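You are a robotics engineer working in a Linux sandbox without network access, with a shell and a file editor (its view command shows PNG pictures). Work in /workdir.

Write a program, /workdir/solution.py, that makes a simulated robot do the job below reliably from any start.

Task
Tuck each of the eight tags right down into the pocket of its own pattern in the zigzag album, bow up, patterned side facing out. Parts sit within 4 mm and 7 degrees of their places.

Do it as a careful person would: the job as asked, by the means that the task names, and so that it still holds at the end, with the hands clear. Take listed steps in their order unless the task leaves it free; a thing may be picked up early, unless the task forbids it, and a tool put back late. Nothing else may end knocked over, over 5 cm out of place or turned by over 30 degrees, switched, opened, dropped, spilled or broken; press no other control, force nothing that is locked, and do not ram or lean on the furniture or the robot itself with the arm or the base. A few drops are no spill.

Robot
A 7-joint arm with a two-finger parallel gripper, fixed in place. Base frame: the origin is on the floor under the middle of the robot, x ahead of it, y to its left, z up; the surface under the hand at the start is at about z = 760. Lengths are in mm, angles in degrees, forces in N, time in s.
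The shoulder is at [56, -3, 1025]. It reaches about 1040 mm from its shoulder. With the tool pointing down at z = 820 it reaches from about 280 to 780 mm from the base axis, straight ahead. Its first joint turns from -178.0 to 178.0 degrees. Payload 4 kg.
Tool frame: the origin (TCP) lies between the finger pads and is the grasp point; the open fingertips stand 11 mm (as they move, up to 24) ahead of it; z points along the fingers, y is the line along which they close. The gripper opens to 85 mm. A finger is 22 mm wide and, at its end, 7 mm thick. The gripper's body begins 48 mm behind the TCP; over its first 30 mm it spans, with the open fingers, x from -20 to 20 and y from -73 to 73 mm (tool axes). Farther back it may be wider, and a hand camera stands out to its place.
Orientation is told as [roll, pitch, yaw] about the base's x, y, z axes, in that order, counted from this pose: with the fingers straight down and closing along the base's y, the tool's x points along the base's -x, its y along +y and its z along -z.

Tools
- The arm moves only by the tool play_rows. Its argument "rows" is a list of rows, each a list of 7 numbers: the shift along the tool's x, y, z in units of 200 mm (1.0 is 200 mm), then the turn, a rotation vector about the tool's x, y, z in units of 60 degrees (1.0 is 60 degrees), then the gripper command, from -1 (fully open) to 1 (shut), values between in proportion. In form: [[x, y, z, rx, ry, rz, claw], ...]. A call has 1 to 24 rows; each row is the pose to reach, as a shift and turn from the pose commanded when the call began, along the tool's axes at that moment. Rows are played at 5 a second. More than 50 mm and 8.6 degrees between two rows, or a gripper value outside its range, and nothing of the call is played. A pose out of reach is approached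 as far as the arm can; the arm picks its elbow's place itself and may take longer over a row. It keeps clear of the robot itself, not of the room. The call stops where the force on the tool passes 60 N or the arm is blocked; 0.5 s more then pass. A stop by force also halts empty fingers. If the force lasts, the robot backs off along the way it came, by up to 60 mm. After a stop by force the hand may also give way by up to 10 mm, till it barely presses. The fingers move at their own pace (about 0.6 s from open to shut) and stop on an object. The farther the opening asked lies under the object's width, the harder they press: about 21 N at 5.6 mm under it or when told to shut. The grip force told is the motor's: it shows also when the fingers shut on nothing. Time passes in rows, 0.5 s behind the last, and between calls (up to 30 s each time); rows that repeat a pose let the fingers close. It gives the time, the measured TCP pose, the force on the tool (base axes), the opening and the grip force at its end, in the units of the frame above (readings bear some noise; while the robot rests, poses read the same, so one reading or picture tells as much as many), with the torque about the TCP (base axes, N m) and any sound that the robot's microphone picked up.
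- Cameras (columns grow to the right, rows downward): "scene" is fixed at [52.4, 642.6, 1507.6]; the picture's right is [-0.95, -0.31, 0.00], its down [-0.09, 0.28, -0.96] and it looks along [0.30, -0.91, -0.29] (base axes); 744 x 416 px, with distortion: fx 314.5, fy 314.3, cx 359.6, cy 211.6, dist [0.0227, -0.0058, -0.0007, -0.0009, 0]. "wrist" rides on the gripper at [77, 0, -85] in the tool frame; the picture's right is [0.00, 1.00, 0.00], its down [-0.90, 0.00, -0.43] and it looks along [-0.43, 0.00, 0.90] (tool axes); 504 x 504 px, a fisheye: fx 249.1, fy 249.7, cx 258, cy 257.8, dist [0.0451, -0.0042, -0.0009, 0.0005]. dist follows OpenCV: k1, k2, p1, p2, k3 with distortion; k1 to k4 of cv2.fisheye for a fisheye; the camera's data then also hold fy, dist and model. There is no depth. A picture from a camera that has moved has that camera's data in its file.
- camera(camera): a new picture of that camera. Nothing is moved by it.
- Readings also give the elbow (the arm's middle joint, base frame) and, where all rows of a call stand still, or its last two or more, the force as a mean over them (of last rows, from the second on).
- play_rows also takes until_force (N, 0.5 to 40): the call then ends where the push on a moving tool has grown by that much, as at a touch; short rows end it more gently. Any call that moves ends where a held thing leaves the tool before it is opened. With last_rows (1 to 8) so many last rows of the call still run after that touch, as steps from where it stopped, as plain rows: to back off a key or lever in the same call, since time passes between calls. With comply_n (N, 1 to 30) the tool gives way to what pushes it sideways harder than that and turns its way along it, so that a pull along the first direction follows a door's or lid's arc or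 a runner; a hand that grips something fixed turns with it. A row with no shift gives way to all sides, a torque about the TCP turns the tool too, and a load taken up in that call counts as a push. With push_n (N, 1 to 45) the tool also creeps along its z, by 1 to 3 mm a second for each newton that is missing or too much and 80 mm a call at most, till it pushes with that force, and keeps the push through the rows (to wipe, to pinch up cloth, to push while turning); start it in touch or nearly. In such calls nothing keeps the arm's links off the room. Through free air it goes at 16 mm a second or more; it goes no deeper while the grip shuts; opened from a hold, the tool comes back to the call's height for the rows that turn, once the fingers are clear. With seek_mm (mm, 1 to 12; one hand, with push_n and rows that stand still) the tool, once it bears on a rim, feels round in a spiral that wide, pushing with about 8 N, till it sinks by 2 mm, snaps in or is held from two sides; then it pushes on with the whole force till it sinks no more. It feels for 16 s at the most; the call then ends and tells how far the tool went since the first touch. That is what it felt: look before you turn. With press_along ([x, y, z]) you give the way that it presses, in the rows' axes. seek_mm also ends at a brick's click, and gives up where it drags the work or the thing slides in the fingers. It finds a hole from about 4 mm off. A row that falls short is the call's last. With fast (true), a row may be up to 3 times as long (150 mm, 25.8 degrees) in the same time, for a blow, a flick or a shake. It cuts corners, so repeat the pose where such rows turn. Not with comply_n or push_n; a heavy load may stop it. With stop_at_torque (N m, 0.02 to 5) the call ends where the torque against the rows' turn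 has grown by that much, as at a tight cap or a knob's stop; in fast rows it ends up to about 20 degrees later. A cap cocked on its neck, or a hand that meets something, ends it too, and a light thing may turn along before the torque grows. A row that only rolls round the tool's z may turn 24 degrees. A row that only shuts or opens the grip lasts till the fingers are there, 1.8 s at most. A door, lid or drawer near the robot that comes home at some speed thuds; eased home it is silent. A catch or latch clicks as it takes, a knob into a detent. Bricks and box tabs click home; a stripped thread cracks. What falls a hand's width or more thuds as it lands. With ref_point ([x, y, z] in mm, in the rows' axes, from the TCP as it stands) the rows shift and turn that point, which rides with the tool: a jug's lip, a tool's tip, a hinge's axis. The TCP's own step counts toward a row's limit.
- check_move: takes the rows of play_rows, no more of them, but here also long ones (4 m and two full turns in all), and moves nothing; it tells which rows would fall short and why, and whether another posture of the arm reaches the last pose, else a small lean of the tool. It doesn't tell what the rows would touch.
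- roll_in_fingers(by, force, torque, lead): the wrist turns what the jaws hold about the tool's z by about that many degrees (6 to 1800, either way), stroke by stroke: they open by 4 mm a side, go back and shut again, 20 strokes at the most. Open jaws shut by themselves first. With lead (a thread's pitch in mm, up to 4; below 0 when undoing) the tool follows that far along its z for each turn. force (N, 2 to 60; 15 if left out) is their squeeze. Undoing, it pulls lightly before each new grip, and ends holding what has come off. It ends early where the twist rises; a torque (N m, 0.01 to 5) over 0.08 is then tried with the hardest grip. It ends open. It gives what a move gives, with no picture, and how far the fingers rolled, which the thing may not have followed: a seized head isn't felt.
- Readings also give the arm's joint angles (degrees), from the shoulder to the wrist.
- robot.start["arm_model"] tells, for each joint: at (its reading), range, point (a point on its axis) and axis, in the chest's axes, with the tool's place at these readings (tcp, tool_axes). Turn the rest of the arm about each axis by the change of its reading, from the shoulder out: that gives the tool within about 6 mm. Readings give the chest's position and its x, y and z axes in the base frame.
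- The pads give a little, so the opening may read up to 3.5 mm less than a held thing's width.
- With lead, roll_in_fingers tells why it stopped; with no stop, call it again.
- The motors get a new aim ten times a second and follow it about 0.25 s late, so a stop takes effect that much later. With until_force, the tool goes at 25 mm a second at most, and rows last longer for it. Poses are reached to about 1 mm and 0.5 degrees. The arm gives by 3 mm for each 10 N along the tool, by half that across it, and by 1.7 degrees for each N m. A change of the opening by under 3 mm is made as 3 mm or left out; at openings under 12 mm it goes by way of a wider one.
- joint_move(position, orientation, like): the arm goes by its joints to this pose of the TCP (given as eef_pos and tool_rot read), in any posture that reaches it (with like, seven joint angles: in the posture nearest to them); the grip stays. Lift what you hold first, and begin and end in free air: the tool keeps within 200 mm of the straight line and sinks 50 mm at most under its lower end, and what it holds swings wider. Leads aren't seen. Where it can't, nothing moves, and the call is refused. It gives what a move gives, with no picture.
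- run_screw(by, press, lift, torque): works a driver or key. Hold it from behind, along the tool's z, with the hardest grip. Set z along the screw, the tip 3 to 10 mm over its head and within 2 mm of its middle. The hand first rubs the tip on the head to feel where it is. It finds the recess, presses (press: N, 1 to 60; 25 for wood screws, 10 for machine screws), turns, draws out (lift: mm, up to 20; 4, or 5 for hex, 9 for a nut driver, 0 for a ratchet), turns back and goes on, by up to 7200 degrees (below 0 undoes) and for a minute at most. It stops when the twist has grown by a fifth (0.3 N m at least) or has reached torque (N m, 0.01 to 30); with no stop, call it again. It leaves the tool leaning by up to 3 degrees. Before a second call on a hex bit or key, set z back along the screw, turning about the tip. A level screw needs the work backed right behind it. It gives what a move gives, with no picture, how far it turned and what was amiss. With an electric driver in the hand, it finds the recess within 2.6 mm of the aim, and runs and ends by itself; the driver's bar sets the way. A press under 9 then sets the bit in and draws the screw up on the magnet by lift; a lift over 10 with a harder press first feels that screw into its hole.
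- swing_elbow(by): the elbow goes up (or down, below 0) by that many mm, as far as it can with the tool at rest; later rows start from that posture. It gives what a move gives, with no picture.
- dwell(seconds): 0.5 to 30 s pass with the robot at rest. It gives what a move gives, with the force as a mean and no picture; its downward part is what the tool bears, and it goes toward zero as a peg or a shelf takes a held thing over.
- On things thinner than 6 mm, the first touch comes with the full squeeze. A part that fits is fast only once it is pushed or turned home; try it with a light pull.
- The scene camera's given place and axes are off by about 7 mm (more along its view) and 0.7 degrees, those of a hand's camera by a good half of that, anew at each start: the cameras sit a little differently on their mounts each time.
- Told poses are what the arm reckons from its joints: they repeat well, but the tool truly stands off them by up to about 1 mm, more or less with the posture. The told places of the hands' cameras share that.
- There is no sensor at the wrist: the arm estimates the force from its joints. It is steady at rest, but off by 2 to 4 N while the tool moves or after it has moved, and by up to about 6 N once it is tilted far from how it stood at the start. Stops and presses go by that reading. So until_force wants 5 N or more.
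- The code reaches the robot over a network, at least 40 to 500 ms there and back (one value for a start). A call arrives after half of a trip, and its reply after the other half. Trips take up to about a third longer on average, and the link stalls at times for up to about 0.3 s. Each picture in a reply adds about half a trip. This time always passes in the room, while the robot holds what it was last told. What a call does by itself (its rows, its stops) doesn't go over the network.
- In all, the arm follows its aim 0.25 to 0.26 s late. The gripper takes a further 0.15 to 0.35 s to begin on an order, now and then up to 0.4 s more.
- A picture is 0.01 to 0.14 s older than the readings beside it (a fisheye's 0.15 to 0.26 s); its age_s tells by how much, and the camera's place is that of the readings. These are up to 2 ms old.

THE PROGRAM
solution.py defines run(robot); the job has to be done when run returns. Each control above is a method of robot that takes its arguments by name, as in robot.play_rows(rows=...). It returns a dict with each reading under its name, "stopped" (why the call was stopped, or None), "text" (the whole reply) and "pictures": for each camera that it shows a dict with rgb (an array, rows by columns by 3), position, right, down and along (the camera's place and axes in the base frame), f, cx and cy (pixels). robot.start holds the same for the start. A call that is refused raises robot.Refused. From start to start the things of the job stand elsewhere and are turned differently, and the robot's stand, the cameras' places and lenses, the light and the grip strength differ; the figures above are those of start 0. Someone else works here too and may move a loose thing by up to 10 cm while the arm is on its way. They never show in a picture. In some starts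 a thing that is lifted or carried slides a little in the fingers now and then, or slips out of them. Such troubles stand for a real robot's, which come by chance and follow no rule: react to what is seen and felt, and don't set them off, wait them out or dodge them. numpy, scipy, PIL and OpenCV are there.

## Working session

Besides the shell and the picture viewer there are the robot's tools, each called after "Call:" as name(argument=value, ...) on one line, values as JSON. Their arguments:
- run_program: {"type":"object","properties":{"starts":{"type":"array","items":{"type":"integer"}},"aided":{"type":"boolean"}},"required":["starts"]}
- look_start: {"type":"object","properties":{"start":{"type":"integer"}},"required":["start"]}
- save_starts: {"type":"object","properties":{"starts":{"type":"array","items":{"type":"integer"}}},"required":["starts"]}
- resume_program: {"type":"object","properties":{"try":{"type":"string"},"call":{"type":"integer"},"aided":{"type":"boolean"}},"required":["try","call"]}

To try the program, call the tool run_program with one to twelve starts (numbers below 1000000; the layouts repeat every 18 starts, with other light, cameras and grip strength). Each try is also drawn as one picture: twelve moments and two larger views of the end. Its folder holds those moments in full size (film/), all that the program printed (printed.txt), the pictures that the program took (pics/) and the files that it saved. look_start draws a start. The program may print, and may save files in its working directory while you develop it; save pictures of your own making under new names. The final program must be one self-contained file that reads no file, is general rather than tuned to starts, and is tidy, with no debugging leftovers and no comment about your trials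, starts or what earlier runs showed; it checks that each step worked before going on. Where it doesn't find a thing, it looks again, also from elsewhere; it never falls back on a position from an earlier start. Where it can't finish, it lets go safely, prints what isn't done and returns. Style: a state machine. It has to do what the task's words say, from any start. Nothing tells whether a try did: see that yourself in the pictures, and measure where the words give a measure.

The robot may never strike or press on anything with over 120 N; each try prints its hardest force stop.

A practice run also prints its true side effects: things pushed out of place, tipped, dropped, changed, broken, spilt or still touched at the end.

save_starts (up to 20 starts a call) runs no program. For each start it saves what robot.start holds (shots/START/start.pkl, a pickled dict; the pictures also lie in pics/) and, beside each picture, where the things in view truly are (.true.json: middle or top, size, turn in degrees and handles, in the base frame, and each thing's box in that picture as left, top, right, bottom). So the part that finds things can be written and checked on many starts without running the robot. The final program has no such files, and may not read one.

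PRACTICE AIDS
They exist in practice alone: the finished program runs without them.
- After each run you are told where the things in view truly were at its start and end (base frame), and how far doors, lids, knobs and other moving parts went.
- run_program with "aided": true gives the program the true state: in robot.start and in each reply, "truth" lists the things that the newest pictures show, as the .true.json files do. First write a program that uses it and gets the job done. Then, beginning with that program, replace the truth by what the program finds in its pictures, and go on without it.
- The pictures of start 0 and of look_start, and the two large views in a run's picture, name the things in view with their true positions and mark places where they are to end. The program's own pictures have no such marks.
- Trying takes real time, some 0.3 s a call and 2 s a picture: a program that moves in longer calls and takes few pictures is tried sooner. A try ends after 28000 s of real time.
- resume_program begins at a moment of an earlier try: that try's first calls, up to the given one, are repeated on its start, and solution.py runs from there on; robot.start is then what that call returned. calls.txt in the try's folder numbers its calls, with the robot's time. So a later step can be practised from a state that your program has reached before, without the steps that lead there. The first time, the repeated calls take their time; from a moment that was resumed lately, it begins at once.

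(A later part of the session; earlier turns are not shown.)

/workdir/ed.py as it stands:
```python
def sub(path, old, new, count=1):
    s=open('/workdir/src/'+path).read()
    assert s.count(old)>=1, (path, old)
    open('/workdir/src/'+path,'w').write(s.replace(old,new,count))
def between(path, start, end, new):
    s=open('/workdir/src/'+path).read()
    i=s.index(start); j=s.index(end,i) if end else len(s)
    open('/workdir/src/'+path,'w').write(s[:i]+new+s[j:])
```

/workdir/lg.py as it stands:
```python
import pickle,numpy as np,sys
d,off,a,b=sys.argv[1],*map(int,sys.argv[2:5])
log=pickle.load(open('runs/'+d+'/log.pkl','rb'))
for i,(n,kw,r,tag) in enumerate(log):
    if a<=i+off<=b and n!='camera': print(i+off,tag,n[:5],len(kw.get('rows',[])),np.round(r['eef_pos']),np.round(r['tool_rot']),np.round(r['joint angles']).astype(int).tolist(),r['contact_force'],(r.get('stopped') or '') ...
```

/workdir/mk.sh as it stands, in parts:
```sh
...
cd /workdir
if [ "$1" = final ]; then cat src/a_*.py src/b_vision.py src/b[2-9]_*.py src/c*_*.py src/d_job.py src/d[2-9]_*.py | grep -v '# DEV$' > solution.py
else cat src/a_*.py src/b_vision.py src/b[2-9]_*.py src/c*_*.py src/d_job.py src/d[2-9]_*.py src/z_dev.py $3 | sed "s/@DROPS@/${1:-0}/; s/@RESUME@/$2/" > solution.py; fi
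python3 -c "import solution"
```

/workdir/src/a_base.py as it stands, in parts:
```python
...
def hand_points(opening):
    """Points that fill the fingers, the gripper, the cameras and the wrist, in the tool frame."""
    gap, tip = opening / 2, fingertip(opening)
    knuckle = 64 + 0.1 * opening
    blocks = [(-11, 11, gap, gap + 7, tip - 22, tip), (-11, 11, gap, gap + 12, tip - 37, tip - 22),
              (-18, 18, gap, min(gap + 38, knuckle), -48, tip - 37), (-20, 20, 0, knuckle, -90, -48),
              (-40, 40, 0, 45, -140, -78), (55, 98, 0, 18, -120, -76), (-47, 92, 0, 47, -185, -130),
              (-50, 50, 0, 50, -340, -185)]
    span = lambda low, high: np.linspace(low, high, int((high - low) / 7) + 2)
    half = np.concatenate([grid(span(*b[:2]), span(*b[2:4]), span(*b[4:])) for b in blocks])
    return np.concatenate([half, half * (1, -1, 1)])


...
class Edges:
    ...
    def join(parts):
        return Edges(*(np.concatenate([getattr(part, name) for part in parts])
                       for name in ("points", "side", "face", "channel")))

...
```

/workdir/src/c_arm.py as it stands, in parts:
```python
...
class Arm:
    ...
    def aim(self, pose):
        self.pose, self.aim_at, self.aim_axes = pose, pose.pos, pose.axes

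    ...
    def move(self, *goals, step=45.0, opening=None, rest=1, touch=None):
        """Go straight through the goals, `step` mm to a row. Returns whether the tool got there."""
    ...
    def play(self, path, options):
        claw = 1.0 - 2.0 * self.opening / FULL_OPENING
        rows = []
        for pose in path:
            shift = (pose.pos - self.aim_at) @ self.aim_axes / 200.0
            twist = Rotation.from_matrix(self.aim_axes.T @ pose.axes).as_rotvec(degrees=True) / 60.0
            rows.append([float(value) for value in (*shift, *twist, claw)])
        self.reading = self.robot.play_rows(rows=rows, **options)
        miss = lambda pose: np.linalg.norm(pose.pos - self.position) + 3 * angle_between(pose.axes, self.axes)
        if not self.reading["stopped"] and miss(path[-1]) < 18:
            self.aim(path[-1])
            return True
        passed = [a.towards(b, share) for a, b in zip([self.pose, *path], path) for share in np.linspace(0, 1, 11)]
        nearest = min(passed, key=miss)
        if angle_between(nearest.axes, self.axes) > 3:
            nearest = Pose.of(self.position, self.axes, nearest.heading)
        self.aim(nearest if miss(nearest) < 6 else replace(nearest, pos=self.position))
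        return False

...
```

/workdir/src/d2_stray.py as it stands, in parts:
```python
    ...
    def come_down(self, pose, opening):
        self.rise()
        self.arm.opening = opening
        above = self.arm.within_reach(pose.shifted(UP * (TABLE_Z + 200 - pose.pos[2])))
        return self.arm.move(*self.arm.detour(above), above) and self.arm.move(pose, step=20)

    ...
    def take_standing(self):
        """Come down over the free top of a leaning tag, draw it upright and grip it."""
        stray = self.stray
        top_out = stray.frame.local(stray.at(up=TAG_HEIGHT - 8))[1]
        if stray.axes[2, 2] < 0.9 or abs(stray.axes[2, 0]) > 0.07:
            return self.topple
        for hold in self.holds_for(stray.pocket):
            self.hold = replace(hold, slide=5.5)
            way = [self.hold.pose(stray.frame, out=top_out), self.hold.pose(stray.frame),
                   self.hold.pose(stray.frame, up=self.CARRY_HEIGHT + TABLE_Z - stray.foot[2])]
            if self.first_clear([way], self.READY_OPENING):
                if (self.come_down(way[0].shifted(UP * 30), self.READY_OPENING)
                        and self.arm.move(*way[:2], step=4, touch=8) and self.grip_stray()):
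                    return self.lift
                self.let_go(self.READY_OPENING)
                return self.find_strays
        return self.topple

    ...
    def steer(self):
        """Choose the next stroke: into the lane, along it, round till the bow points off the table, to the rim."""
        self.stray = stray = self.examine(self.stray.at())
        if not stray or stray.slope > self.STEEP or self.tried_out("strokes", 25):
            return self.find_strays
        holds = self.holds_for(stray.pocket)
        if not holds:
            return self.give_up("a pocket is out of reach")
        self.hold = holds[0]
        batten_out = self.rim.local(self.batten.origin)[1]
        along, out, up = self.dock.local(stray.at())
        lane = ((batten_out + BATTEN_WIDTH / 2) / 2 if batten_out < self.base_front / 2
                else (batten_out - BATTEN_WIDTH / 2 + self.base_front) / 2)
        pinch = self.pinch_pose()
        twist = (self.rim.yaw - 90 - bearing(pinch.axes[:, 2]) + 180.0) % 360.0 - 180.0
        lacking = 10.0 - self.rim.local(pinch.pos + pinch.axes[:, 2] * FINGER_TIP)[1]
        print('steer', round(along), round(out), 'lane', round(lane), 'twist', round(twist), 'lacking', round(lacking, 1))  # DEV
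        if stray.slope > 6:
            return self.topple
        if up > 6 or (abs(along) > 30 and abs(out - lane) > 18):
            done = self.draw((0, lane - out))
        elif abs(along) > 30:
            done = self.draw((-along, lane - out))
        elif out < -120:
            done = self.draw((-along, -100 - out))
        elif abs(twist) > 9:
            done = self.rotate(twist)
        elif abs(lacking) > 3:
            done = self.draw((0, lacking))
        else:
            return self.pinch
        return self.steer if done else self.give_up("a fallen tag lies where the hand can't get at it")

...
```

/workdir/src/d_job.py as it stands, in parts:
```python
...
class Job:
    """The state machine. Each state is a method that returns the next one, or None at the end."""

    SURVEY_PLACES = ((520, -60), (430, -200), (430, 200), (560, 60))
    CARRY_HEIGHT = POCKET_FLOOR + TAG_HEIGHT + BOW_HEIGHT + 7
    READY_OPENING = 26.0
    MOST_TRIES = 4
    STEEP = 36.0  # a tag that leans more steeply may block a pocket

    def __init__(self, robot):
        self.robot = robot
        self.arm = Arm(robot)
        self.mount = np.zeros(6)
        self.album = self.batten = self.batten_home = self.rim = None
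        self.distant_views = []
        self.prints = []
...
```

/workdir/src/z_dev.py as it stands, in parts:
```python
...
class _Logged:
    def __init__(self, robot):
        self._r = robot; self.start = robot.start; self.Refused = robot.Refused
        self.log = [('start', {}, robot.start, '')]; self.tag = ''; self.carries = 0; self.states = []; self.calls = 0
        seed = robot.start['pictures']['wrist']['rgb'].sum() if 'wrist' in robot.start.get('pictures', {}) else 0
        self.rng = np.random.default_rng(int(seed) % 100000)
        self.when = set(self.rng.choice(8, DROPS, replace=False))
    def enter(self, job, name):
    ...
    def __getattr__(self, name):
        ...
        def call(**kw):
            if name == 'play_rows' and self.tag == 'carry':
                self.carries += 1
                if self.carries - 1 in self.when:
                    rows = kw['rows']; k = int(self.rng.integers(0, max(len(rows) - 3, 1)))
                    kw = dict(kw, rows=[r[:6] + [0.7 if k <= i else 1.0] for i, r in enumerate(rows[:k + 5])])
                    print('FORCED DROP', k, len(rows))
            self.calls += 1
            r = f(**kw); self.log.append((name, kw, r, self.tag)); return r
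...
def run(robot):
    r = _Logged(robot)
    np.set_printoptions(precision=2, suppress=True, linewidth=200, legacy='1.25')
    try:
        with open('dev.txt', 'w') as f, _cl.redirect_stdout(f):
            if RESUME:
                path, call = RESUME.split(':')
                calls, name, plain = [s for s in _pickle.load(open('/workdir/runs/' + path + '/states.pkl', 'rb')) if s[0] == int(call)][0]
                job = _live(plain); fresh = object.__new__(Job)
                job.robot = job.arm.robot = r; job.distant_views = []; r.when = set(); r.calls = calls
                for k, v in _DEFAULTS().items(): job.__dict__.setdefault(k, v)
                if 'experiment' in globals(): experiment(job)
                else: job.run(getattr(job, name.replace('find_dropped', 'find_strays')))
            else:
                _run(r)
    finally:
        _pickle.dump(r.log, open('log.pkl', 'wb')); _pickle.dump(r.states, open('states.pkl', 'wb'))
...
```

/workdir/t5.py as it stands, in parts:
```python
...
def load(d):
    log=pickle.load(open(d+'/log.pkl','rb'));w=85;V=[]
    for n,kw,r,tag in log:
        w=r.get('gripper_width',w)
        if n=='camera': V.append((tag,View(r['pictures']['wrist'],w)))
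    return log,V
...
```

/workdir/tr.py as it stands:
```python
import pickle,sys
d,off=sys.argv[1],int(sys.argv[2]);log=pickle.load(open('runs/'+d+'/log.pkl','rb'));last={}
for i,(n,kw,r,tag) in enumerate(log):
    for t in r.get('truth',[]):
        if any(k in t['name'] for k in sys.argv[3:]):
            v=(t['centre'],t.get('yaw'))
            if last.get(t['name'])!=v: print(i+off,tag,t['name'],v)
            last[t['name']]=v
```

```bash
cd /workdir && cat runs/018_start12/dev.txt | grep -v "stray fit\|^search\|^  drawn\|^== steer\|^stroke True [-0-2]" | cut -c1-150 | grep -v "^examine.*slope 0.*support [01].[089]" | head -130
```

```text
== find_strays after call 197
batten 0.69 [ -7.5 184.2  -0. ] 7.3
rim 0.076 [ -3.44 262.98   0.  ] 0.75
examine [-106.5   69.7    0.8] slope 0 yaw 88 up 0.0 support 0.6 0.18 0 | blue err [-0.08  1.42 -1.  ] tilt 90 yaw 270
examine [ 96.9 121.4   3.8] slope 6 yaw 274 up -0.02 support 0.45 1.0 3 | purp err [28.92 35.53 -9.02] tilt 78 yaw 177
examine [ 96.3 122.5   2. ] slope 7 yaw 273 up -0.02 support 0.46 0.96 7 | purp err [ 28.35  36.64 -10.8 ] tilt 78 yaw 177
examine [-143.4   71.9    0.8] slope 0 yaw 271 up 0.0 support 0.59 0.72 2 | gree err [-0.87  0.63  0.  ] tilt 90 yaw 90
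== clear_lane after call 229
batten grip 50.0 [-0.4, -2.4, 3.8]
batten slid 50.0 [-0.8, -0.2, 0.9] None
batten 0.68 [-188.9  228.2    0. ] 0.5
examine [-106.4   69.2    0.8] slope 0 yaw 89 up 0.0 support 0.7 0.14 0 | blue err [ 0.05  0.94 -1.  ] tilt 90 yaw 270
steer -209 -192 lane -137 twist 92 lacking 203.2
examine [-106.6   69.3   -0.1] slope 5 yaw 89 up 0.06 support 0.75 0.13 0 | blue err [-0.12  0.97 -1.9 ] tilt 90 yaw 270
steer -209 -192 lane -137 twist 91 lacking 203.2
examine [-105.9   68.9    0.8] slope 0 yaw 89 up 0.0 support 0.74 0.16 0 | blue err [ 0.58  0.57 -1.  ] tilt 90 yaw 270
steer -209 -193 lane -137 twist 92 lacking 203.6
examine [-143.5   72.     7.3] slope 8 yaw 271 up -0.14 support 0.64 0.7 2 | gree err [-0.94  0.71  6.53] tilt 90 yaw 90
steer -239 -189 lane -137 twist -91 lacking 199.1
== topple after call 271
topple ([array([-65.,  67.,   3.]), array([-155.,   93.,    3.])], 0)
  pushed [0.8, -0.1, 0.2] 
== find_strays after call 276
batten 0.77 [-187.2  228.7    0. ] 1.0
examine [-143.7   72.2    9.1] slope 8 yaw 272 up -0.14 support 0.66 0.68 2 | gree err [-0.41  0.19  8.31] tilt 90 yaw 90
examine [132.6  89.8  12.9] slope 12 yaw 1 up 0.21 support 1.0 0.13 7 | teal err [-0.32 -1.34  1.07] tilt 78 yaw 180
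examine [132.7  90.2  13.3] slope 12 yaw 1 up 0.21 support 1.0 0.14 7 | teal err [-0.28 -0.94  1.49] tilt 78 yaw 180
examine [-143.6   71.9    6.7] slope 6 yaw 271 up -0.11 support 0.65 0.7 2 | gree err [-0.37 -0.03  5.89] tilt 90 yaw 90
== clear_lane after call 308
examine [67.4 85.9 14.4] slope 12 yaw 358 up 0.21 support 1.0 0.27 3 | purp err [-0.61  0.04  1.63] tilt 78 yaw 177
steer -32 -175 lane -137 twist -177 lacking 214.8
== topple after call 313
topple ([array([25., 66.,  5.]), array([89., 92.,  5.]), array([118., 139.,   5.])], 0)
  pushed [0.7, -2.1, 0.1] 
== find_strays after call 318
batten 0.83 [-186.8  229.     0. ] 0.8
examine [144.9 116.1  11.1] slope 10 yaw 359 up 0.18 support 0.8 0.29 3 | purp err [0.32 0.01 1.35] tilt 80 yaw 178
examine [-106.3   70.     0.8] slope 0 yaw 89 up 0.0 support 0.6 0.15 0 | blue err [ 0.84  1.05 -1.  ] tilt 90 yaw 270
examine [-143.6   71.8    0.8] slope 0 yaw 271 up 0.0 support 0.61 0.69 2 | gree err [-0.35 -0.16  0.  ] tilt 90 yaw 90
examine [144.5 115.7  10.7] slope 10 yaw 358 up 0.17 support 0.84 0.28 3 | purp err [-0.08 -0.35  0.86] tilt 80 yaw 178
== clear_lane after call 350
examine [144.7 115.9  10.2] slope 10 yaw 358 up 0.18 support 0.74 0.27 3 | purp err [ 0.1  -0.16  0.37] tilt 80 yaw 178
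steer 46 -146 lane -137 twist -177 lacking 185.4
== topple after call 355
topple ([array([185.,  82.,   3.]), array([120., 107.,   3.]), array([ 90., 153.,   3.])], 0)
  pushed [-1.9, -0.3, -0.3] stopped in row 10: the force o
== find_strays after call 359
batten 0.92 [-187.  229.    0.] 0.7
examine [-144.    72.2    9.5] slope 9 yaw 272 up -0.16 support 0.66 0.69 2 | gree err [-0.74  0.22  8.73] tilt 90 yaw 90
examine [153.  119.7  10.8] slope 9 yaw 359 up 0.16 support 0.7 0.27 3 | purp err [-0.03 -0.7   0.99] tilt 81 yaw 178
examine [-143.5   72.2    7.8] slope 7 yaw 271 up -0.12 support 0.62 0.72 2 | gree err [-0.24  0.19  6.99] tilt 90 yaw 90
examine [153.1 119.4  10.1] slope 9 yaw 359 up 0.16 support 0.76 0.25 3 | purp err [ 0.07 -1.01  0.28] tilt 81 yaw 178
examine [-124.3  311.    26.3] slope 0 yaw 180 up 0.0 support 0.15 0.9 2 | gree err [ 18.92 239.07  25.49] tilt 90 yaw 90
== clear_lane after call 396
examine [153.2 119.9  11.8] slope 10 yaw 359 up 0.17 support 0.72 0.3 3 | purp err [ 0.22 -0.53  2.  ] tilt 81 yaw 178
steer 55 -142 lane -137 twist -178 lacking 181.5
== topple after call 401
topple ([array([194.,  86.,   4.]), array([129., 112.,   4.]), array([101., 159.,   4.])], 0)
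  pushed [0.0, -2.1, 0.8] 
== find_strays after call 406
batten 0.86 [-186.7  229.     0. ] 0.7
examine [-144.5   71.9    8. ] slope 9 yaw 272 up -0.15 support 0.64 0.7 2 | gree err [-1.26 -0.09  7.17] tilt 90 yaw 90
examine [150.3 120.    0.8] slope 0 yaw 356 up 0.0 support 0.79 0.23 3 | purp err [-0.6 -1.1 -1. ] tilt 90 yaw 176
examine [-144.    71.2    5.8] slope 7 yaw 272 up -0.12 support 0.61 0.69 2 | gree err [-0.71 -0.78  5.02] tilt 90 yaw 90
== clear_lane after call 438
steer 52 -142 lane -137 twist -176 lacking 180.5
examine [ 94.4 124.5   0.8] slope 0 yaw 357 up 0.0 support 0.78 0.23 3 | purp err [-0.57 -0.66 -1.  ] tilt 90 yaw 176
steer -4 -136 lane -137 twist -176 lacking 175.2
examine [ 98.8 164.1   0.8] slope 0 yaw 357 up 0.0 support 0.7 0.26 3 | purp err [ 0.27 -0.79 -1.  ] tilt 90 yaw 176
steer 1 -97 lane -137 twist -176 lacking 135.7
examine [ 96.3 168.4   0.8] slope 0 yaw 279 up 0.0 support 0.76 0.25 3 | purp err [-0.79 -0.67 -1.  ] tilt 90 yaw 98
steer 2 -95 lane -137 twist -98 lacking 109.5
examine [108.1 181.    0.8] slope 0 yaw 224 up 0.0 support 0.75 0.26 3 | purp err [-0.81 -0.24 -1.  ] tilt 90 yaw 43
steer 13 -86 lane -137 twist -43 lacking 74.8
stroke True 4.4 0.0 [0.2, -2.0, 5.6]
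examine [118.4 185.4   0.8] slope 0 yaw 163 up 0.0 support 0.71 0.27 3 | purp err [ 0.35  0.46 -1.  ] tilt 90 yaw 342
steer 19 -82 lane -137 twist 18 lacking 64.9
examine [109.3 198.4   0.8] slope 0 yaw 190 up 0.0 support 0.66 0.35 3 | teal err [-0.07 -0.53  0.  ] tilt 90 yaw 9
steer 12 -69 lane -137 twist -9 lacking 50.9
examine [108.6 199.1   0.8] slope 0 yaw 177 up 0.0 support 0.65 0.36 3 | teal err [0.72 0.13 0.  ] tilt 90 yaw 356
steer 11 -69 lane -137 twist 4 lacking 49.9
examine [110.3 238.9   0.8] slope 0 yaw 173 up 0.0 support 0.69 0.24 3 | purp err [ 0.17  0.32 -1.  ] tilt 90 yaw 353
steer 13 -29 lane -137 twist 8 lacking 10.3
examine [111.3 250.5   0.8] slope 0 yaw 173 up 0.0 support 0.71 0.26 3 | purp err [-0.12  0.56 -1.  ] tilt 90 yaw 353
steer 14 -17 lane -137 twist 8 lacking -1.3
== pinch after call 545
level [69.2, 85.1, 14.1, 81.8, 56.7, 85.3, -71.3] [214.1, 390.0, 1059.0]
grip stray 0.0 [-2.4, 0.8, 0.5] [66.5, 84.9, 16.1, 85.0, 59.4, 81.1, -73.1]
upright [9.8, 25.9, -20.5, 85.2, 9.6, 70.6, 95.5] 25.9 None
== find_strays after call 554
batten 0.85 [-187.1  229.1    0. ] 0.8
examine [-107.    69.9    0.8] slope 0 yaw 89 up 0.0 support 0.66 0.13 0 | blue err [ 0.11  0.86 -1.  ] tilt 90 yaw 270
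examine [-143.4   71.8    6.7] slope 6 yaw 272 up -0.1 support 0.6 0.7 2 | gree err [-0.16 -0.12  5.89] tilt 90 yaw 90
== clear_lane after call 580
examine [-107.    69.2   -0.7] slope 5 yaw 90 up 0.08 support 0.68 0.14 0 | blue err [ 0.14  0.23 -2.53] tilt 90 yaw 270
steer -210 -192 lane -137 twist 91 lacking 202.8
examine [-106.9   69.3    0.8] slope 0 yaw 89 up 0.0 support 0.7 0.12 0 | blue err [ 0.24  0.28 -1.  ] tilt 90 yaw 270
steer -210 -192 lane -137 twist 92 lacking 203.1
examine [-106.9   69.5    0.8] slope 0 yaw 89 up 0.0 support 0.71 0.13 0 | blue err [ 0.23  0.46 -1.  ] tilt 90 yaw 270
steer -210 -192 lane -137 twist 92 lacking 202.9
examine [-106.9   69.1    0.8] slope 0 yaw 89 up 0.0 support 0.74 0.12 0 | blue err [ 0.31  0.13 -1.  ] tilt 90 yaw 270
steer -210 -192 lane -137 twist 92 lacking 203.2
examine [-144.6   72.1    5.5] slope 9 yaw 272 up -0.15 support 0.66 0.71 2 | gree err [-1.38  0.16  4.66] tilt 90 yaw 90
steer -241 -189 lane -137 twist -91 lacking 199.2
== topple after call 617
topple ([array([-65.,  71.,   3.]), array([-158.,   83.,    3.])], 0)
  pushed [1.2, -0.7, 0.3] 
== find_strays after call 622
batten 0.87 [-187.   228.9    0. ] 0.7
examine [-108.5   70.     0.8] slope 0 yaw 89 up 0.0 support 0.76 0.14 0 | blue err [ 0.09  1.07 -1.  ] tilt 90 yaw 270
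examine [-108.6   71.8    0.8] slope 0 yaw 90 up 0.0 support 0.75 0.15 0 | blue err [-0.03  2.78 -1.  ] tilt 90 yaw 270
== clear_lane after call 649
examine [-107.9   70.1    0.8] slope 0 yaw 89 up 0.0 support 0.72 0.14 0 | blue err [ 0.65  1.09 -1.  ] tilt 90 yaw 270
steer -211 -191 lane -137 twist 92 lacking 202.4
examine [-108.8   69.7    0.8] slope 0 yaw 90 up 0.0 support 0.71 0.13 0 | blue err [-0.24  0.72 -1.  ] tilt 90 yaw 270
steer -212 -192 lane -137 twist 91 lacking 202.3
examine [-146.5   72.4    6.1] slope 9 yaw 272 up -0.14 support 0.72 0.71 2 | gree err [-1.86  0.47  5.26] tilt 90 yaw 90
steer -242 -189 lane -137 twist -91 lacking 198.8
== topple after call 670
topple ([array([-68.,  68.,   3.]), array([-158.,   94.,    3.])], 0)
  pushed [0.4, -1.1, 2.0] stopped in row 9: the force on
== find_strays after call 674
batten 0.9 [-186.9  229.4    0. ] 0.6
examine [-114.9   72.4    7.6] slope 6 yaw 270 up 0.06 support 0.65 0.13 0 | blue err [-6.28  3.43  5.76] tilt 90 yaw 270
examine [-145.    72.5    8.3] slope 6 yaw 272 up -0.11 support 0.68 0.7 2 | gree err [-0.31  0.57  7.48] tilt 90 yaw 90
== clear_lane after call 701
examine [-108.5   70.7    0.8] slope 0 yaw 89 up 0.0 support 0.7 0.12 0 | blue err [ 0.08  1.71 -1.  ] tilt 90 yaw 270
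steer -211 -191 lane -137 twist 91 lacking 201.5
examine [-108.7   70.1    0.8] slope 0 yaw 88 up 0.0 support 0.7 0.15 0 | blue err [-0.08  1.1  -1.  ] tilt 90 yaw 270
steer -212 -191 lane -137 twist 92 lacking 202.5
```

```bash
cd /workdir && python3 lg.py 018_start12 197 540 554; python3 tr.py 018_start12 197 "teal po" "purple po" | tail -8; grep -A12 "after call 243" runs/018_start12/dev.txt | grep -v "stray fit\|^search" | cut -c1-150; cat > pv.py <<'E'
import pickle,numpy as np,sys,cv2
from PIL import Image
d,off=sys.argv[1],int(sys.argv[2]);log=pickle.load(open('runs/'+d+'/log.pkl','rb'));ims=[]
for c in map(int,sys.argv[3:]):
    i=c-off
    while log[i][0]!='camera': i+=1
    im=(np.clip(np.asarray(log[i][2]['pictures']['wrist']['rgb'])/255*1.3,0,1)**.8*255).astype(np.uint8).copy()
    cv2.putText(im,str(i+off),(5,20),0,.7,(255,255,0),2);ims.append(im[:420])
while len(ims)%3: ims.append(ims[0]*0)
Image.fromarray(np.vstack([np.hstack(ims[i:i+3]) for i in range(0,len(ims),3)])).save('v/a.png')
E
python3 pv.py 018_start12 197 544 546 245
```

```text
540 steer play_ 3 [561.  91. 799.] [ -0.   0. -46.] [0, 45, -17, 91, 17, 46, 110] [0.2, 1.8, -1.8]  
541 steer play_ 5 [561.  91. 960.] [ -0.  -0. -46.] [-3, 33, -22, 80, 13, 70, 114] [0.0, 0.5, -2.5]  
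542 steer play_ 3 [604. 116. 948.] [  0. -12. -46.] [8, 35, -17, 78, 23, 65, 103] [-1.7, -1.3, -0.6]  
544 steer play_ 3 [538.  53. 948.] [  0. -12. -46.] [0, 26, -18, 95, 22, 56, 106] [1.6, -3.1, -0.3]  
546 pinch play_ 24 [490. 184. 893.] [  90.   -0. -143.] [70, 68, 16, 93, 60, 87, -66] [-2.0, -0.1, -0.9]  
547 pinch play_ 5 [490. 184. 761.] [  90.   -0. -143.] [69, 85, 14, 82, 57, 85, -71] [-1.4, -1.6, -0.1]  
549 pinch play_ 10 [515. 153. 762.] [  90.   -0. -143.] [66, 85, 16, 85, 59, 81, -73] [-2.5, 0.8, 0.6]  thud
550 pinch play_ 5 [515. 153. 762.] [  90.   -0. -143.] [66, 85, 16, 85, 59, 81, -73] [-2.4, 0.8, 0.5]  
551 pinch play_ 4 [515. 153. 762.] [  90.   -0. -143.] [66, 85, 16, 85, 59, 81, -73] [-2.4, 0.8, 0.5]  
552 pinch play_ 5 [491. 185. 761.] [  90.   -0. -143.] [69, 85, 14, 82, 56, 85, -71] [0.8, -4.4, -1.6]  
553 pinch play_ 24 [491. 185. 992.] [  0.  -0. -53.] [10, 26, -21, 85, 10, 71, 96] [-0.3, -1.9, 0.5]  
554 pinch play_ 1 [490. 185. 992.] [  0.  -0. -53.] [10, 26, -20, 85, 10, 71, 96] [-0.3, -1.9, 0.4]  
529 steer purple pocket tag ([553.0, 104.0, 762.0], 38.0)
539 steer teal pocket tag ([536.0, 122.0, 761.0], 41.0)
539 steer purple pocket tag ([547.0, 112.0, 762.0], 38.0)
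540 steer teal pocket tag ([534.0, 123.0, 761.0], 41.0)
540 steer purple pocket tag ([546.0, 113.0, 762.0], 38.0)
547 pinch purple pocket tag ([544.0, 114.0, 768.0], 38.0)
549 pinch teal pocket tag ([384.0, 275.0, 2.0], 99.0)
549 pinch purple pocket tag ([389.0, 255.0, 1.0], 90.0)
== steer after call 243
examine [-106.4   69.2    0.8] slope 0 yaw 89 up 0.0 support 0.7 0.14 0 | blue err [ 0.05  0.94 -1.  ] tilt 90 yaw 270
steer -209 -192 lane -137 twist 92 lacking 203.2
== steer after call 250
examine [-106.6   69.3   -0.1] slope 5 yaw 89 up 0.06 support 0.75 0.13 0 | blue err [-0.12  0.97 -1.9 ] tilt 90 yaw 270
steer -209 -192 lane -137 twist 91 lacking 203.2
== steer after call 258
```

View /workdir/v/a.png

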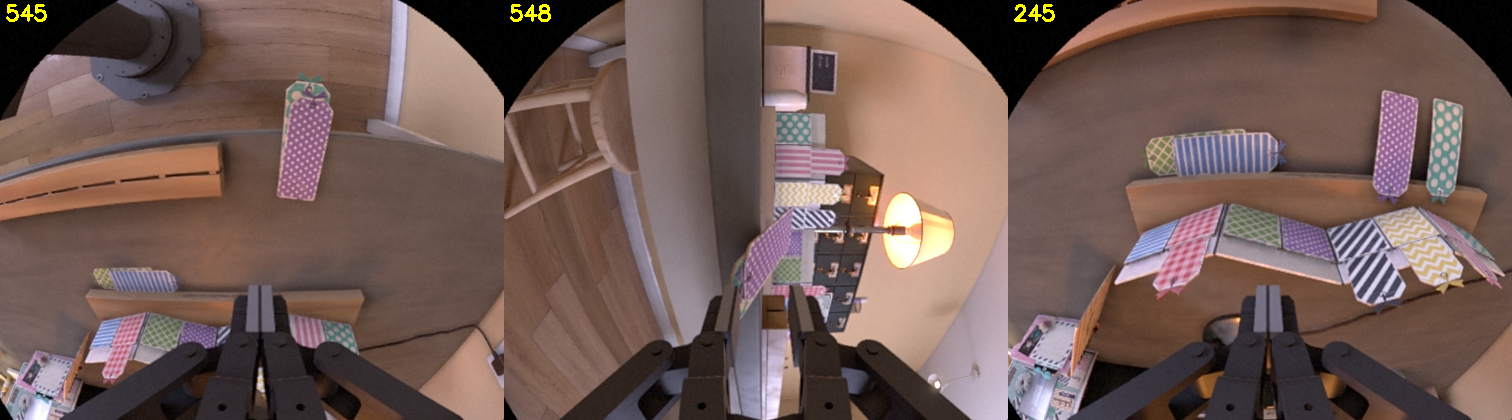

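```bash
cd /workdir && python3 lg.py 018_start12 197 243 258; python3 lg.py 018_start12 197 728 740; python3 - <<'E'
import pickle
log=pickle.load(open('runs/018_start12/log.pkl','rb'))
print(log[250-197][2]['text'])
E
```

```text
244 steer play_ 8 [ 567. -162.  949.] [  0. -12. -46.] [-17, 28, -4, 90, 10, 52, 142] [0.4, -3.6, -1.1]  
246 steer play_ 3 [ 501. -226.  949.] [  0. -12. -46.] [-28, 23, -5, 98, 8, 48, 153] [-0.3, -0.5, -0.8]  
248 steer play_ 2 [ 501. -225.  961.] [  0. -12. -46.] [-28, 22, -5, 96, 8, 51, 153] [-0.6, 1.0, -2.8]  
249 steer play_ 2 [ 499. -190.  960.] [  0.   0. -46.] [-28, 28, -7, 87, 4, 66, 154] [0.9, -0.1, -0.4]  
250 steer play_ 10 [ 504. -192.  814.] [  1.  -3. -46.] [-27, 38, -5, 100, 6, 39, 152] [-1.6, -0.4, 25.6]  
251 steer play_ 5 [ 505. -194.  946.] [  0.   0. -46.] [-28, 29, -7, 87, 4, 64, 155] [-0.5, -0.6, 1.5]  
252 steer play_ 3 [ 567. -162.  948.] [ -0. -12. -46.] [-17, 28, -5, 89, 11, 53, 142] [0.2, 0.1, 0.1]  
254 steer play_ 3 [ 503. -225.  948.] [  0. -12. -46.] [-28, 23, -6, 98, 9, 48, 152] [-0.3, 0.4, 1.1]  
256 steer play_ 2 [ 503. -225.  960.] [  0. -12. -46.] [-29, 22, -6, 96, 9, 50, 153] [-0.9, 0.2, -0.5]  
257 steer play_ 2 [ 499. -190.  960.] [  0.   0. -46.] [-29, 28, -8, 87, 4, 66, 154] [0.2, -1.0, -1.0]  
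258 steer play_ 10 [ 506. -193.  813.] [  1.  -3. -46.] [-27, 38, -6, 100, 6, 38, 152] [-1.1, 1.1, 26.4]  
729 steer play_ 3 [ 500. -226.  948.] [ -0. -11. -46.] [-36, 25, -15, 96, 14, 51, 148] [0.2, 0.2, -0.1]  
731 steer play_ 2 [ 500. -227.  960.] [ -0. -11. -46.] [-36, 24, -16, 95, 14, 53, 148] [-0.3, -1.7, -3.1]  
732 steer play_ 2 [ 499. -193.  960.] [ -0.   0. -46.] [-35, 29, -18, 86, 9, 67, 150] [-1.1, -1.4, 1.4]  
733 steer play_ 10 [ 503. -196.  814.] [  0.  -2. -46.] [-32, 39, -13, 99, 14, 41, 146] [-1.7, -2.0, 24.4]  
734 steer play_ 5 [ 498. -192.  945.] [ -0.   0. -46.] [-35, 30, -18, 88, 10, 65, 150] [1.0, -0.5, -0.9]  
735 steer play_ 3 [ 562. -161.  933.] [ -0. -11. -46.] [-24, 30, -15, 90, 18, 52, 136] [-1.1, -2.2, -0.5]  
clock: 374.1
eef_pos: [503.9, -192.4, 813.5]
tool_rot: [0.8, -2.9, -46.1]
contact_force: [-1.6, -0.4, 25.6]
torque: [-0.7, -0.95, -0.14]
gripper_width: 0.0
gripper_force: 25.1
joint angles: [-26.8, 38.2, -5.2, 100.1, 5.8, 39.1, 152.3]
elbow: [288.9, -122.0, 1356.0]
joints allow a turn about the tool's z of: [360.0, -70.0]
chest position: [-0.4, 0.1, 1025.0]
chest axes: [[1.0, 0.0, 0.0005], [0.0, 1.0, -0.0002], [-0.0005, 0.0002, 1.0]]
```

```bash
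cd /workdir && python3 - <<'E'
from ed import *
sub('a_base.py',"(-40, 40, 0, 45, -140, -78), (55, 98, 0, 18, -120, -76), (-47, 92, 0, 47, -185, -130),\n              (-50, 50, 0, 50, -340, -185)]","(-53, 53, 0, 50, -340, -78), (55, 98, 0, 18, -120, -76), (55, 92, 0, 47, -185, -130)]")
p='d2_stray.py'
sub(p,"and self.arm.move(pose, step=20)","and self.arm.move(pose, step=10, touch=12)")
sub(p,"self.hold = holds[0]","self.hold = replace(holds[0], slide=self.SHORT_GRIP)")
sub(p,"replace(hold, slide=5.5)","replace(hold, slide=self.SHORT_GRIP)")
sub(p,"lacking = 10.0 - ","lacking = 7.0 - ")
sub(p,"elif abs(lacking) > 3:","elif not -4 < lacking < 2:")
sub('d_job.py',"    MOST_TRIES = 4\n","    SHORT_GRIP = 5.5  # how much less deep a fallen tag is gripped\n    MOST_TRIES = 4\n")
between('c_arm.py','''        if not self.reading["stopped"] and miss''','''        passed = [''','''        arrived = miss(path[-1]) < 18
        if not self.reading["stopped"] and (arrived or np.linalg.norm(self.reading["contact_force"]) > 12):
            self.aim(path[-1])
            return arrived
''')
sub('z_dev.py',"""            if name == 'play_rows' and self.tag == 'carry':
                self.carries += 1
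                if self.carries - 1 in self.when:
                    rows = kw['rows']; k = int(self.rng.integers(0, max(len(rows) - 3, 1)))
""","""            if name == 'play_rows' and self.tag == self.phase:
                self.carries += 1
                if self.carries - 1 in self.when:
                    rows = kw['rows']; k = int(self.rng.integers(2 * (self.tag == 'lift'), max(len(rows) - 3, 1)))
""")
sub('z_dev.py',"        self.when =","        self.phase = 'lift' if self.rng.random() < 0.25 else 'carry'\n        self.when =")
sub('z_dev.py',"print('FORCED DROP', k, len(rows))","print('FORCED DROP', self.tag, k, len(rows))")
sub('z_dev.py',"                if 'experiment'","                job.arm.joint_ranges = np.array([[-175, 175], [-126, 126], [-175, 175], [2, 145], [-175, 175], [-117, 117], [-175, 175]])\n                if 'experiment'")
E
cat > sm.py <<'E'
"""short summary of runs"""
import sys,pickle,re,numpy as np
for d in sys.argv[1:]:
    L=open(d+'/dev.txt').read().splitlines();out=[];tk=[]
    for l in L:
        if l.startswith('== ') : out.append(l.split()[1]+':'+l.split()[-1])
        elif re.match('FORCED|LOST|Stopped|Not done|SWING|not arrived',l): out.append('['+l[:70]+']')
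        elif l.startswith('enter') and not l.startswith('enter 0.0'): out.append('enter'+l.split()[1])
    s=' '.join(out);s=re.sub(r'(steer:\d+)(( steer:\d+)+)',lambda m:m.group(1)+'x%d'%(1+m.group(2).count('steer')),s)
    print(d[5:],s)
E
./mk.sh 1
```

```text
(no output)
```

Call:
run_program(starts=[0,1,2,3,5,6], aided=true)

```text
start 0: the program ran to its end; ended at 799 s after 468 calls; force stops 0; side effects: none; picture: runs/019_start0/film.png
truly, at the start (base frame, mm): teal pocket tag middle [514.0, -34.0, 822.0], turned -133.0 degrees; pink pocket tag middle [439.0, -106.0, 822.0], turned -133.0 degrees; yellow pocket tag middle [582.0, 45.0, 822.0], turned -133.0 degrees; black pocket tag middle [368.0, -182.0, 822.0], turned 47.0 degrees; purple pocket tag middle [550.0, 4.0, 822.0], turned -133.0 degrees; green pocket tag middle [332.0, -220.0, 822.0], turned -133.0 degrees; red pocket tag middle [407.0, -148.0, 822.0], turned -133.0 degrees; blue pocket tag middle [479.0, -72.0, 822.0], turned 47.0 degrees; album cover middle [460.0, -604.0, 822.0], turned to 139.3 degrees (shut 0.0, open 194.0); slotted batten middle [459.0, -89.0, 773.0], turned -133.0 degrees
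truly, at the end (base frame, mm): teal pocket tag middle [737.0, -120.0, 844.0], turned -153.0 degrees; pink pocket tag middle [689.0, -145.0, 844.0], turned -153.0 degrees; yellow pocket tag middle [649.0, -184.0, 844.0], turned -117.0 degrees; black pocket tag middle [625.0, -233.0, 844.0], turned -117.0 degrees; purple pocket tag middle [588.0, -270.0, 844.0], turned -153.0 degrees; green pocket tag middle [540.0, -295.0, 844.0], turned -153.0 degrees; red pocket tag middle [499.0, -336.0, 844.0], turned -117.0 degrees; blue pocket tag middle [475.0, -383.0, 844.0], turned -117.0 degrees; slotted batten middle [459.0, -90.0, 773.0], turned -133.0 degrees; pocket album middle [599.0, -245.0, 812.0], turned -135.0 degrees; metal table lamp middle [696.0, -506.0, 1081.0], turned -135.0 degrees
truly, parts that move: album cover turns from 0 (shut) to 194 (open) degrees: 139.3 at the start, 139.3 to 139.3 on the way, 139.3 at the end; lamp shade turns from 0 (shut) to 360 (open) degrees: 0 at the start, 0 to 0 on the way, 0 at the end; lamp button slides from 0 (shut) to 4 (open) mm: -0 at the start, -0 to -0 on the way, -0 at the end; pink page turns from 0 (shut) to 186 (open) degrees: 10.6 at the start, 10.6 to 10.6 on the way, 10.6 at the end

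start 1: the program ran to its end; ended at 548 s after 325 calls; force stops 0; side effects: none; picture: runs/019_start1/film.png
truly, at the start (base frame, mm): teal pocket tag middle [606.0, 14.0, 822.0], turned -131.0 degrees; pink pocket tag middle [534.0, -61.0, 822.0], turned -131.0 degrees; yellow pocket tag middle [671.0, 96.0, 822.0], turned -131.0 degrees; black pocket tag middle [465.0, -139.0, 822.0], turned 49.0 degrees; purple pocket tag middle [641.0, 53.0, 822.0], turned -131.0 degrees; green pocket tag middle [431.0, -178.0, 822.0], turned -131.0 degrees; red pocket tag middle [503.0, -103.0, 822.0], turned -131.0 degrees; blue pocket tag middle [572.0, -25.0, 822.0], turned 49.0 degrees; slotted batten middle [553.0, -43.0, 773.0], turned -131.0 degrees; pocket album middle [633.0, -138.0, 812.0], turned -135.0 degrees
truly, at the end (base frame, mm): teal pocket tag middle [775.0, -17.0, 844.0], turned -153.0 degrees; pink pocket tag middle [727.0, -41.0, 844.0], turned -153.0 degrees; yellow pocket tag middle [686.0, -80.0, 844.0], turned -117.0 degrees; black pocket tag middle [662.0, -129.0, 844.0], turned -117.0 degrees; purple pocket tag middle [624.0, -167.0, 844.0], turned -154.0 degrees; green pocket tag middle [576.0, -191.0, 844.0], turned -153.0 degrees; red pocket tag middle [536.0, -230.0, 844.0], turned -118.0 degrees; blue pocket tag middle [511.0, -278.0, 844.0], turned -117.0 degrees; slotted batten middle [553.0, -43.0, 773.0], turned -132.0 degrees; pocket album middle [636.0, -141.0, 812.0], turned -135.0 degrees; metal table lamp middle [731.0, -400.0, 1081.0], turned -135.0 degrees; lamp button middle [686.0, -412.0, 789.0], slid to -0.0 (shut 0.0, open 4.0); album cover middle [495.0, -498.0, 822.0], turned to 139.3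 degrees (shut 0.0, open 194.0); lamp shade middle [731.0, -400.0, 1289.0], turned to 0.0 degrees (shut 0.0, open 360.0)
truly, parts that move: lamp shade turns from 0 (shut) to 360 (open) degrees: 0 at the start, 0 to 0 on the way, 0 at the end; lamp button slides from 0 (shut) to 4 (open) mm: -0 at the start, -0 to -0 on the way, -0 at the end; album cover turns from 0 (shut) to 194 (open) degrees: 139.3 at the start, 139.3 to 139.3 on the way, 139.3 at the end; pink page turns from 0 (shut) to 186 (open) degrees: 10.6 at the start, 10.6 to 10.6 on the way, 10.6 at the end; teal page turns from 0 (shut) to 182 (open) degrees: 6.8 at the start, 6.8 to 6.8 on the way, 6.8 at the end

start 2: the program ran to its end; ended at 841 s after 495 calls; force stops 0; side effects: none; picture: runs/019_start2/film.png
truly, at the start (base frame, mm): teal pocket tag middle [692.0, 0.0, 822.0], turned -137.0 degrees; pink pocket tag middle [613.0, -67.0, 822.0], turned -137.0 degrees; yellow pocket tag middle [764.0, 75.0, 822.0], turned -137.0 degrees; black pocket tag middle [537.0, -138.0, 822.0], turned 43.0 degrees; purple pocket tag middle [730.0, 35.0, 822.0], turned -137.0 degrees; green pocket tag middle [499.0, -174.0, 822.0], turned -137.0 degrees; red pocket tag middle [578.0, -107.0, 822.0], turned -137.0 degrees; blue pocket tag middle [654.0, -36.0, 822.0], turned 43.0 degrees; album cover middle [566.0, -497.0, 822.0], turned to 139.3 degrees (shut 0.0, open 194.0); metal table lamp middle [802.0, -400.0, 1081.0], turned -135.0 degrees; pocket album middle [704.0, -138.0, 812.0], turned -135.0 degrees; slotted batten middle [633.0, -52.0, 773.0], turned -137.0 degrees; lamp button middle [756.0, -412.0, 789.0], slid to -0.0 (shut 0.0, open 4.0); dotted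 tag middle [525.0, -641.0, 840.0], turned -135.0 degrees; lamp shade middle [802.0, -400.0, 1289.0], turned to 0.0 degrees (shut 0.0, open 360.0); scrapbook album middle [519.0, -676.0, 822.0], turned -135.0 degrees
truly, at the end (base frame, mm): teal pocket tag middle [843.0, -14.0, 844.0], turned -152.0 degrees; pink pocket tag middle [795.0, -40.0, 844.0], turned -153.0 degrees; yellow pocket tag middle [756.0, -79.0, 844.0], turned -117.0 degrees; black pocket tag middle [731.0, -127.0, 844.0], turned -117.0 degrees; purple pocket tag middle [694.0, -166.0, 844.0], turned -152.0 degrees; green pocket tag middle [644.0, -190.0, 844.0], turned -153.0 degrees; red pocket tag middle [606.0, -230.0, 844.0], turned -117.0 degrees; blue pocket tag middle [582.0, -277.0, 844.0], turned -117.0 degrees; slotted batten middle [633.0, -49.0, 773.0], turned -136.0 degrees; pocket album middle [705.0, -139.0, 812.0], turned -135.0 degrees; metal table lamp middle [802.0, -400.0, 1081.0], turned -135.0 degrees; lamp button middle [756.0, -412.0, 789.0], slid to -0.0 (shut 0.0, open 4.0); album cover middle [566.0, -497.0, 822.0], turned to 139.3 degrees (shut 0.0, open 194.0); lamp shade middle [802.0, -400.0, 1289.0], turned to 0.0 degrees (shut 0.0, open 360.0)
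truly, parts that move: album cover turns from 0 (shut) to 194 (open) degrees: 139.3 at the start, 139.3 to 139.3 on the way, 139.3 at the end; lamp button slides from 0 (shut) to 4 (open) mm: -0 at the start, -0 to -0 on the way, -0 at the end; lamp shade turns from 0 (shut) to 360 (open) degrees: 0 at the start, 0 to 0 on the way, 0 at the end; pink page turns from 0 (shut) to 186 (open) degrees: 10.6 at the start, 10.6 to 10.6 on the way, 10.6 at the end; teal page turns from 0 (shut) to 182 (open) degrees: 6.8 at the start, 6.8 to 6.8 on the way, 6.8 at the end

start 3: the program ran to its end; ended at 134 s after 70 calls; force stops 0; side effects: none; picture: runs/019_start3/film.png
truly, at the start (base frame, mm): teal pocket tag middle [570.0, -67.0, 822.0], turned -138.0 degrees; pink pocket tag middle [489.0, -133.0, 822.0], turned -138.0 degrees; yellow pocket tag middle [644.0, 5.0, 822.0], turned -138.0 degrees; black pocket tag middle [411.0, -202.0, 822.0], turned 42.0 degrees; purple pocket tag middle [609.0, -33.0, 822.0], turned -138.0 degrees; green pocket tag middle [372.0, -236.0, 822.0], turned -138.0 degrees; red pocket tag middle [453.0, -171.0, 822.0], turned -138.0 degrees; blue pocket tag middle [531.0, -102.0, 822.0], turned 42.0 degrees; album cover middle [460.0, -533.0, 822.0], turned to 139.3 degrees (shut 0.0, open 194.0); metal table lamp middle [696.0, -435.0, 1081.0], turned -135.0 degrees; dotted tag middle [419.0, -676.0, 840.0], turned -135.0 degrees; scrapbook album middle [412.0, -712.0, 822.0], turned -135.0 degrees; pink page middle [399.0, -698.0, 820.0], turned to 10.6 degrees (shut 0.0, open 186.0); slotted batten middle [510.0, -117.0, 773.0], turned -138.0 degrees; teal page middle [402.0, -710.0, 823.0], turned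 to 6.8 degrees (shut 0.0, open 182.0); journal card middle [381.0, -733.0, 848.0], turned -131.0 degrees
truly, at the end (base frame, mm): teal pocket tag middle [637.0, -68.0, 829.0], turned -139.0 degrees; pink pocket tag middle [489.0, -133.0, 822.0], turned -138.0 degrees; yellow pocket tag middle [644.0, 5.0, 822.0], turned -138.0 degrees; black pocket tag middle [411.0, -202.0, 822.0], turned 42.0 degrees; purple pocket tag middle [609.0, -33.0, 822.0], turned -138.0 degrees; green pocket tag middle [372.0, -236.0, 822.0], turned -138.0 degrees; red pocket tag middle [453.0, -171.0, 822.0], turned -138.0 degrees; blue pocket tag middle [531.0, -102.0, 822.0], turned 42.0 degrees; pocket album middle [598.0, -173.0, 812.0], turned -135.0 degrees; slotted batten middle [510.0, -117.0, 773.0], turned -138.0 degrees; metal table lamp middle [696.0, -435.0, 1081.0], turned -135.0 degrees; metal table lamp cord middle [914.0, -73.0, 769.0]
truly, parts that move: album cover turns from 0 (shut) to 194 (open) degrees: 139.3 at the start, 139.3 to 139.3 on the way, 139.3 at the end; pink page turns from 0 (shut) to 186 (open) degrees: 10.6 at the start, 10.6 to 10.6 on the way, 10.6 at the end; teal page turns from 0 (shut) to 182 (open) degrees: 6.8 at the start, 6.8 to 6.8 on the way, 6.8 at the end; lamp shade turns from 0 (shut) to 360 (open) degrees: 0 at the start, 0 to 0 on the way, 0 at the end; lamp button slides from 0 (shut) to 4 (open) mm: -0 at the start, -0 to -0 on the way, -0 at the end

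start 5: the program ran to its end; ended at 754 s after 443 calls; force stops 0; side effects: none; picture: runs/019_start5/film.png
truly, at the start (base frame, mm): teal pocket tag middle [506.0, 0.0, 822.0], turned -135.0 degrees; pink pocket tag middle [430.0, -71.0, 822.0], turned -135.0 degrees; yellow pocket tag middle [576.0, 78.0, 822.0], turned -135.0 degrees; black pocket tag middle [357.0, -145.0, 822.0], turned 45.0 degrees; purple pocket tag middle [543.0, 37.0, 822.0], turned -135.0 degrees; green pocket tag middle [320.0, -182.0, 822.0], turned -135.0 degrees; red pocket tag middle [397.0, -111.0, 822.0], turned -135.0 degrees; blue pocket tag middle [470.0, -37.0, 822.0], turned 45.0 degrees; slotted batten middle [450.0, -54.0, 773.0], turned -135.0 degrees; pocket album middle [562.0, -138.0, 812.0], turned -135.0 degrees; metal table lamp middle [661.0, -400.0, 1081.0], turned -135.0 degrees; lamp shade middle [661.0, -400.0, 1289.0], turned to 0.0 degrees (shut 0.0, open 360.0)
truly, at the end (base frame, mm): teal pocket tag middle [704.0, -16.0, 844.0], turned -153.0 degrees; pink pocket tag middle [655.0, -41.0, 844.0], turned -153.0 degrees; yellow pocket tag middle [616.0, -80.0, 844.0], turned -118.0 degrees; black pocket tag middle [591.0, -128.0, 844.0], turned -118.0 degrees; purple pocket tag middle [554.0, -166.0, 844.0], turned -153.0 degrees; green pocket tag middle [504.0, -190.0, 844.0], turned -154.0 degrees; red pocket tag middle [465.0, -229.0, 844.0], turned -118.0 degrees; blue pocket tag middle [439.0, -278.0, 844.0], turned -118.0 degrees; slotted batten middle [450.0, -53.0, 773.0], turned -135.0 degrees; pocket album middle [565.0, -140.0, 812.0], turned -135.0 degrees; metal table lamp middle [661.0, -400.0, 1081.0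], turned -135.0 degrees; album cover middle [425.0, -497.0, 822.0], turned to 139.3 degrees (shut 0.0, open 194.0)
truly, parts that move: lamp shade turns from 0 (shut) to 360 (open) degrees: 0 at the start, 0 to 0 on the way, 0 at the end; lamp button slides from 0 (shut) to 4 (open) mm: -0 at the start, -0 to -0 on the way, -0 at the end; album cover turns from 0 (shut) to 194 (open) degrees: 139.3 at the start, 139.3 to 139.3 on the way, 139.3 at the end; pink page turns from 0 (shut) to 186 (open) degrees: 10.6 at the start, 10.6 to 10.6 on the way, 10.6 at the end

start 6: the program ran to its end; ended at 676 s after 379 calls; force stops 0; side effects: none; picture: runs/019_start6/film.png
truly, at the start (base frame, mm): teal pocket tag middle [540.0, -104.0, 822.0], turned -132.0 degrees; pink pocket tag middle [467.0, -178.0, 822.0], turned -132.0 degrees; yellow pocket tag middle [606.0, -23.0, 822.0], turned -132.0 degrees; black pocket tag middle [398.0, -255.0, 822.0], turned 48.0 degrees; purple pocket tag middle [575.0, -65.0, 822.0], turned -132.0 degrees; green pocket tag middle [363.0, -294.0, 822.0], turned -132.0 degrees; red pocket tag middle [436.0, -220.0, 822.0], turned -132.0 degrees; blue pocket tag middle [506.0, -142.0, 822.0], turned 48.0 degrees; slotted batten middle [486.0, -160.0, 773.0], turned -132.0 degrees
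truly, at the end (base frame, mm): teal pocket tag middle [740.0, -124.0, 844.0], turned -154.0 degrees; pink pocket tag middle [691.0, -149.0, 844.0], turned -153.0 degrees; yellow pocket tag middle [652.0, -187.0, 844.0], turned -118.0 degrees; black pocket tag middle [627.0, -236.0, 844.0], turned -118.0 degrees; purple pocket tag middle [590.0, -273.0, 844.0], turned -154.0 degrees; green pocket tag middle [541.0, -296.0, 844.0], turned -154.0 degrees; red pocket tag middle [499.0, -337.0, 844.0], turned -118.0 degrees; blue pocket tag middle [474.0, -385.0, 844.0], turned -118.0 degrees; slotted batten middle [486.0, -159.0, 773.0], turned -132.0 degrees; pocket album middle [601.0, -247.0, 812.0], turned -136.0 degrees; metal table lamp middle [696.0, -506.0, 1081.0], turned -135.0 degrees; album cover middle [460.0, -604.0, 822.0], turned to 139.3 degrees (shut 0.0, open 194.0); lamp button middle [650.0, -518.0, 789.0], slid to -0.0 (shut 0.0, open 4.0)
truly, parts that move: lamp shade turns from 0 (shut) to 360 (open) degrees: 0 at the start, 0 to 0 on the way, 0 at the end; lamp button slides from 0 (shut) to 4 (open) mm: -0 at the start, -0 to -0 on the way, -0 at the end; album cover turns from 0 (shut) to 194 (open) degrees: 139.3 at the start, 139.3 to 139.3 on the way, 139.3 at the end; pink page turns from 0 (shut) to 186 (open) degrees: 10.6 at the start, 10.6 to 10.6 on the way, 10.6 at the end
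```

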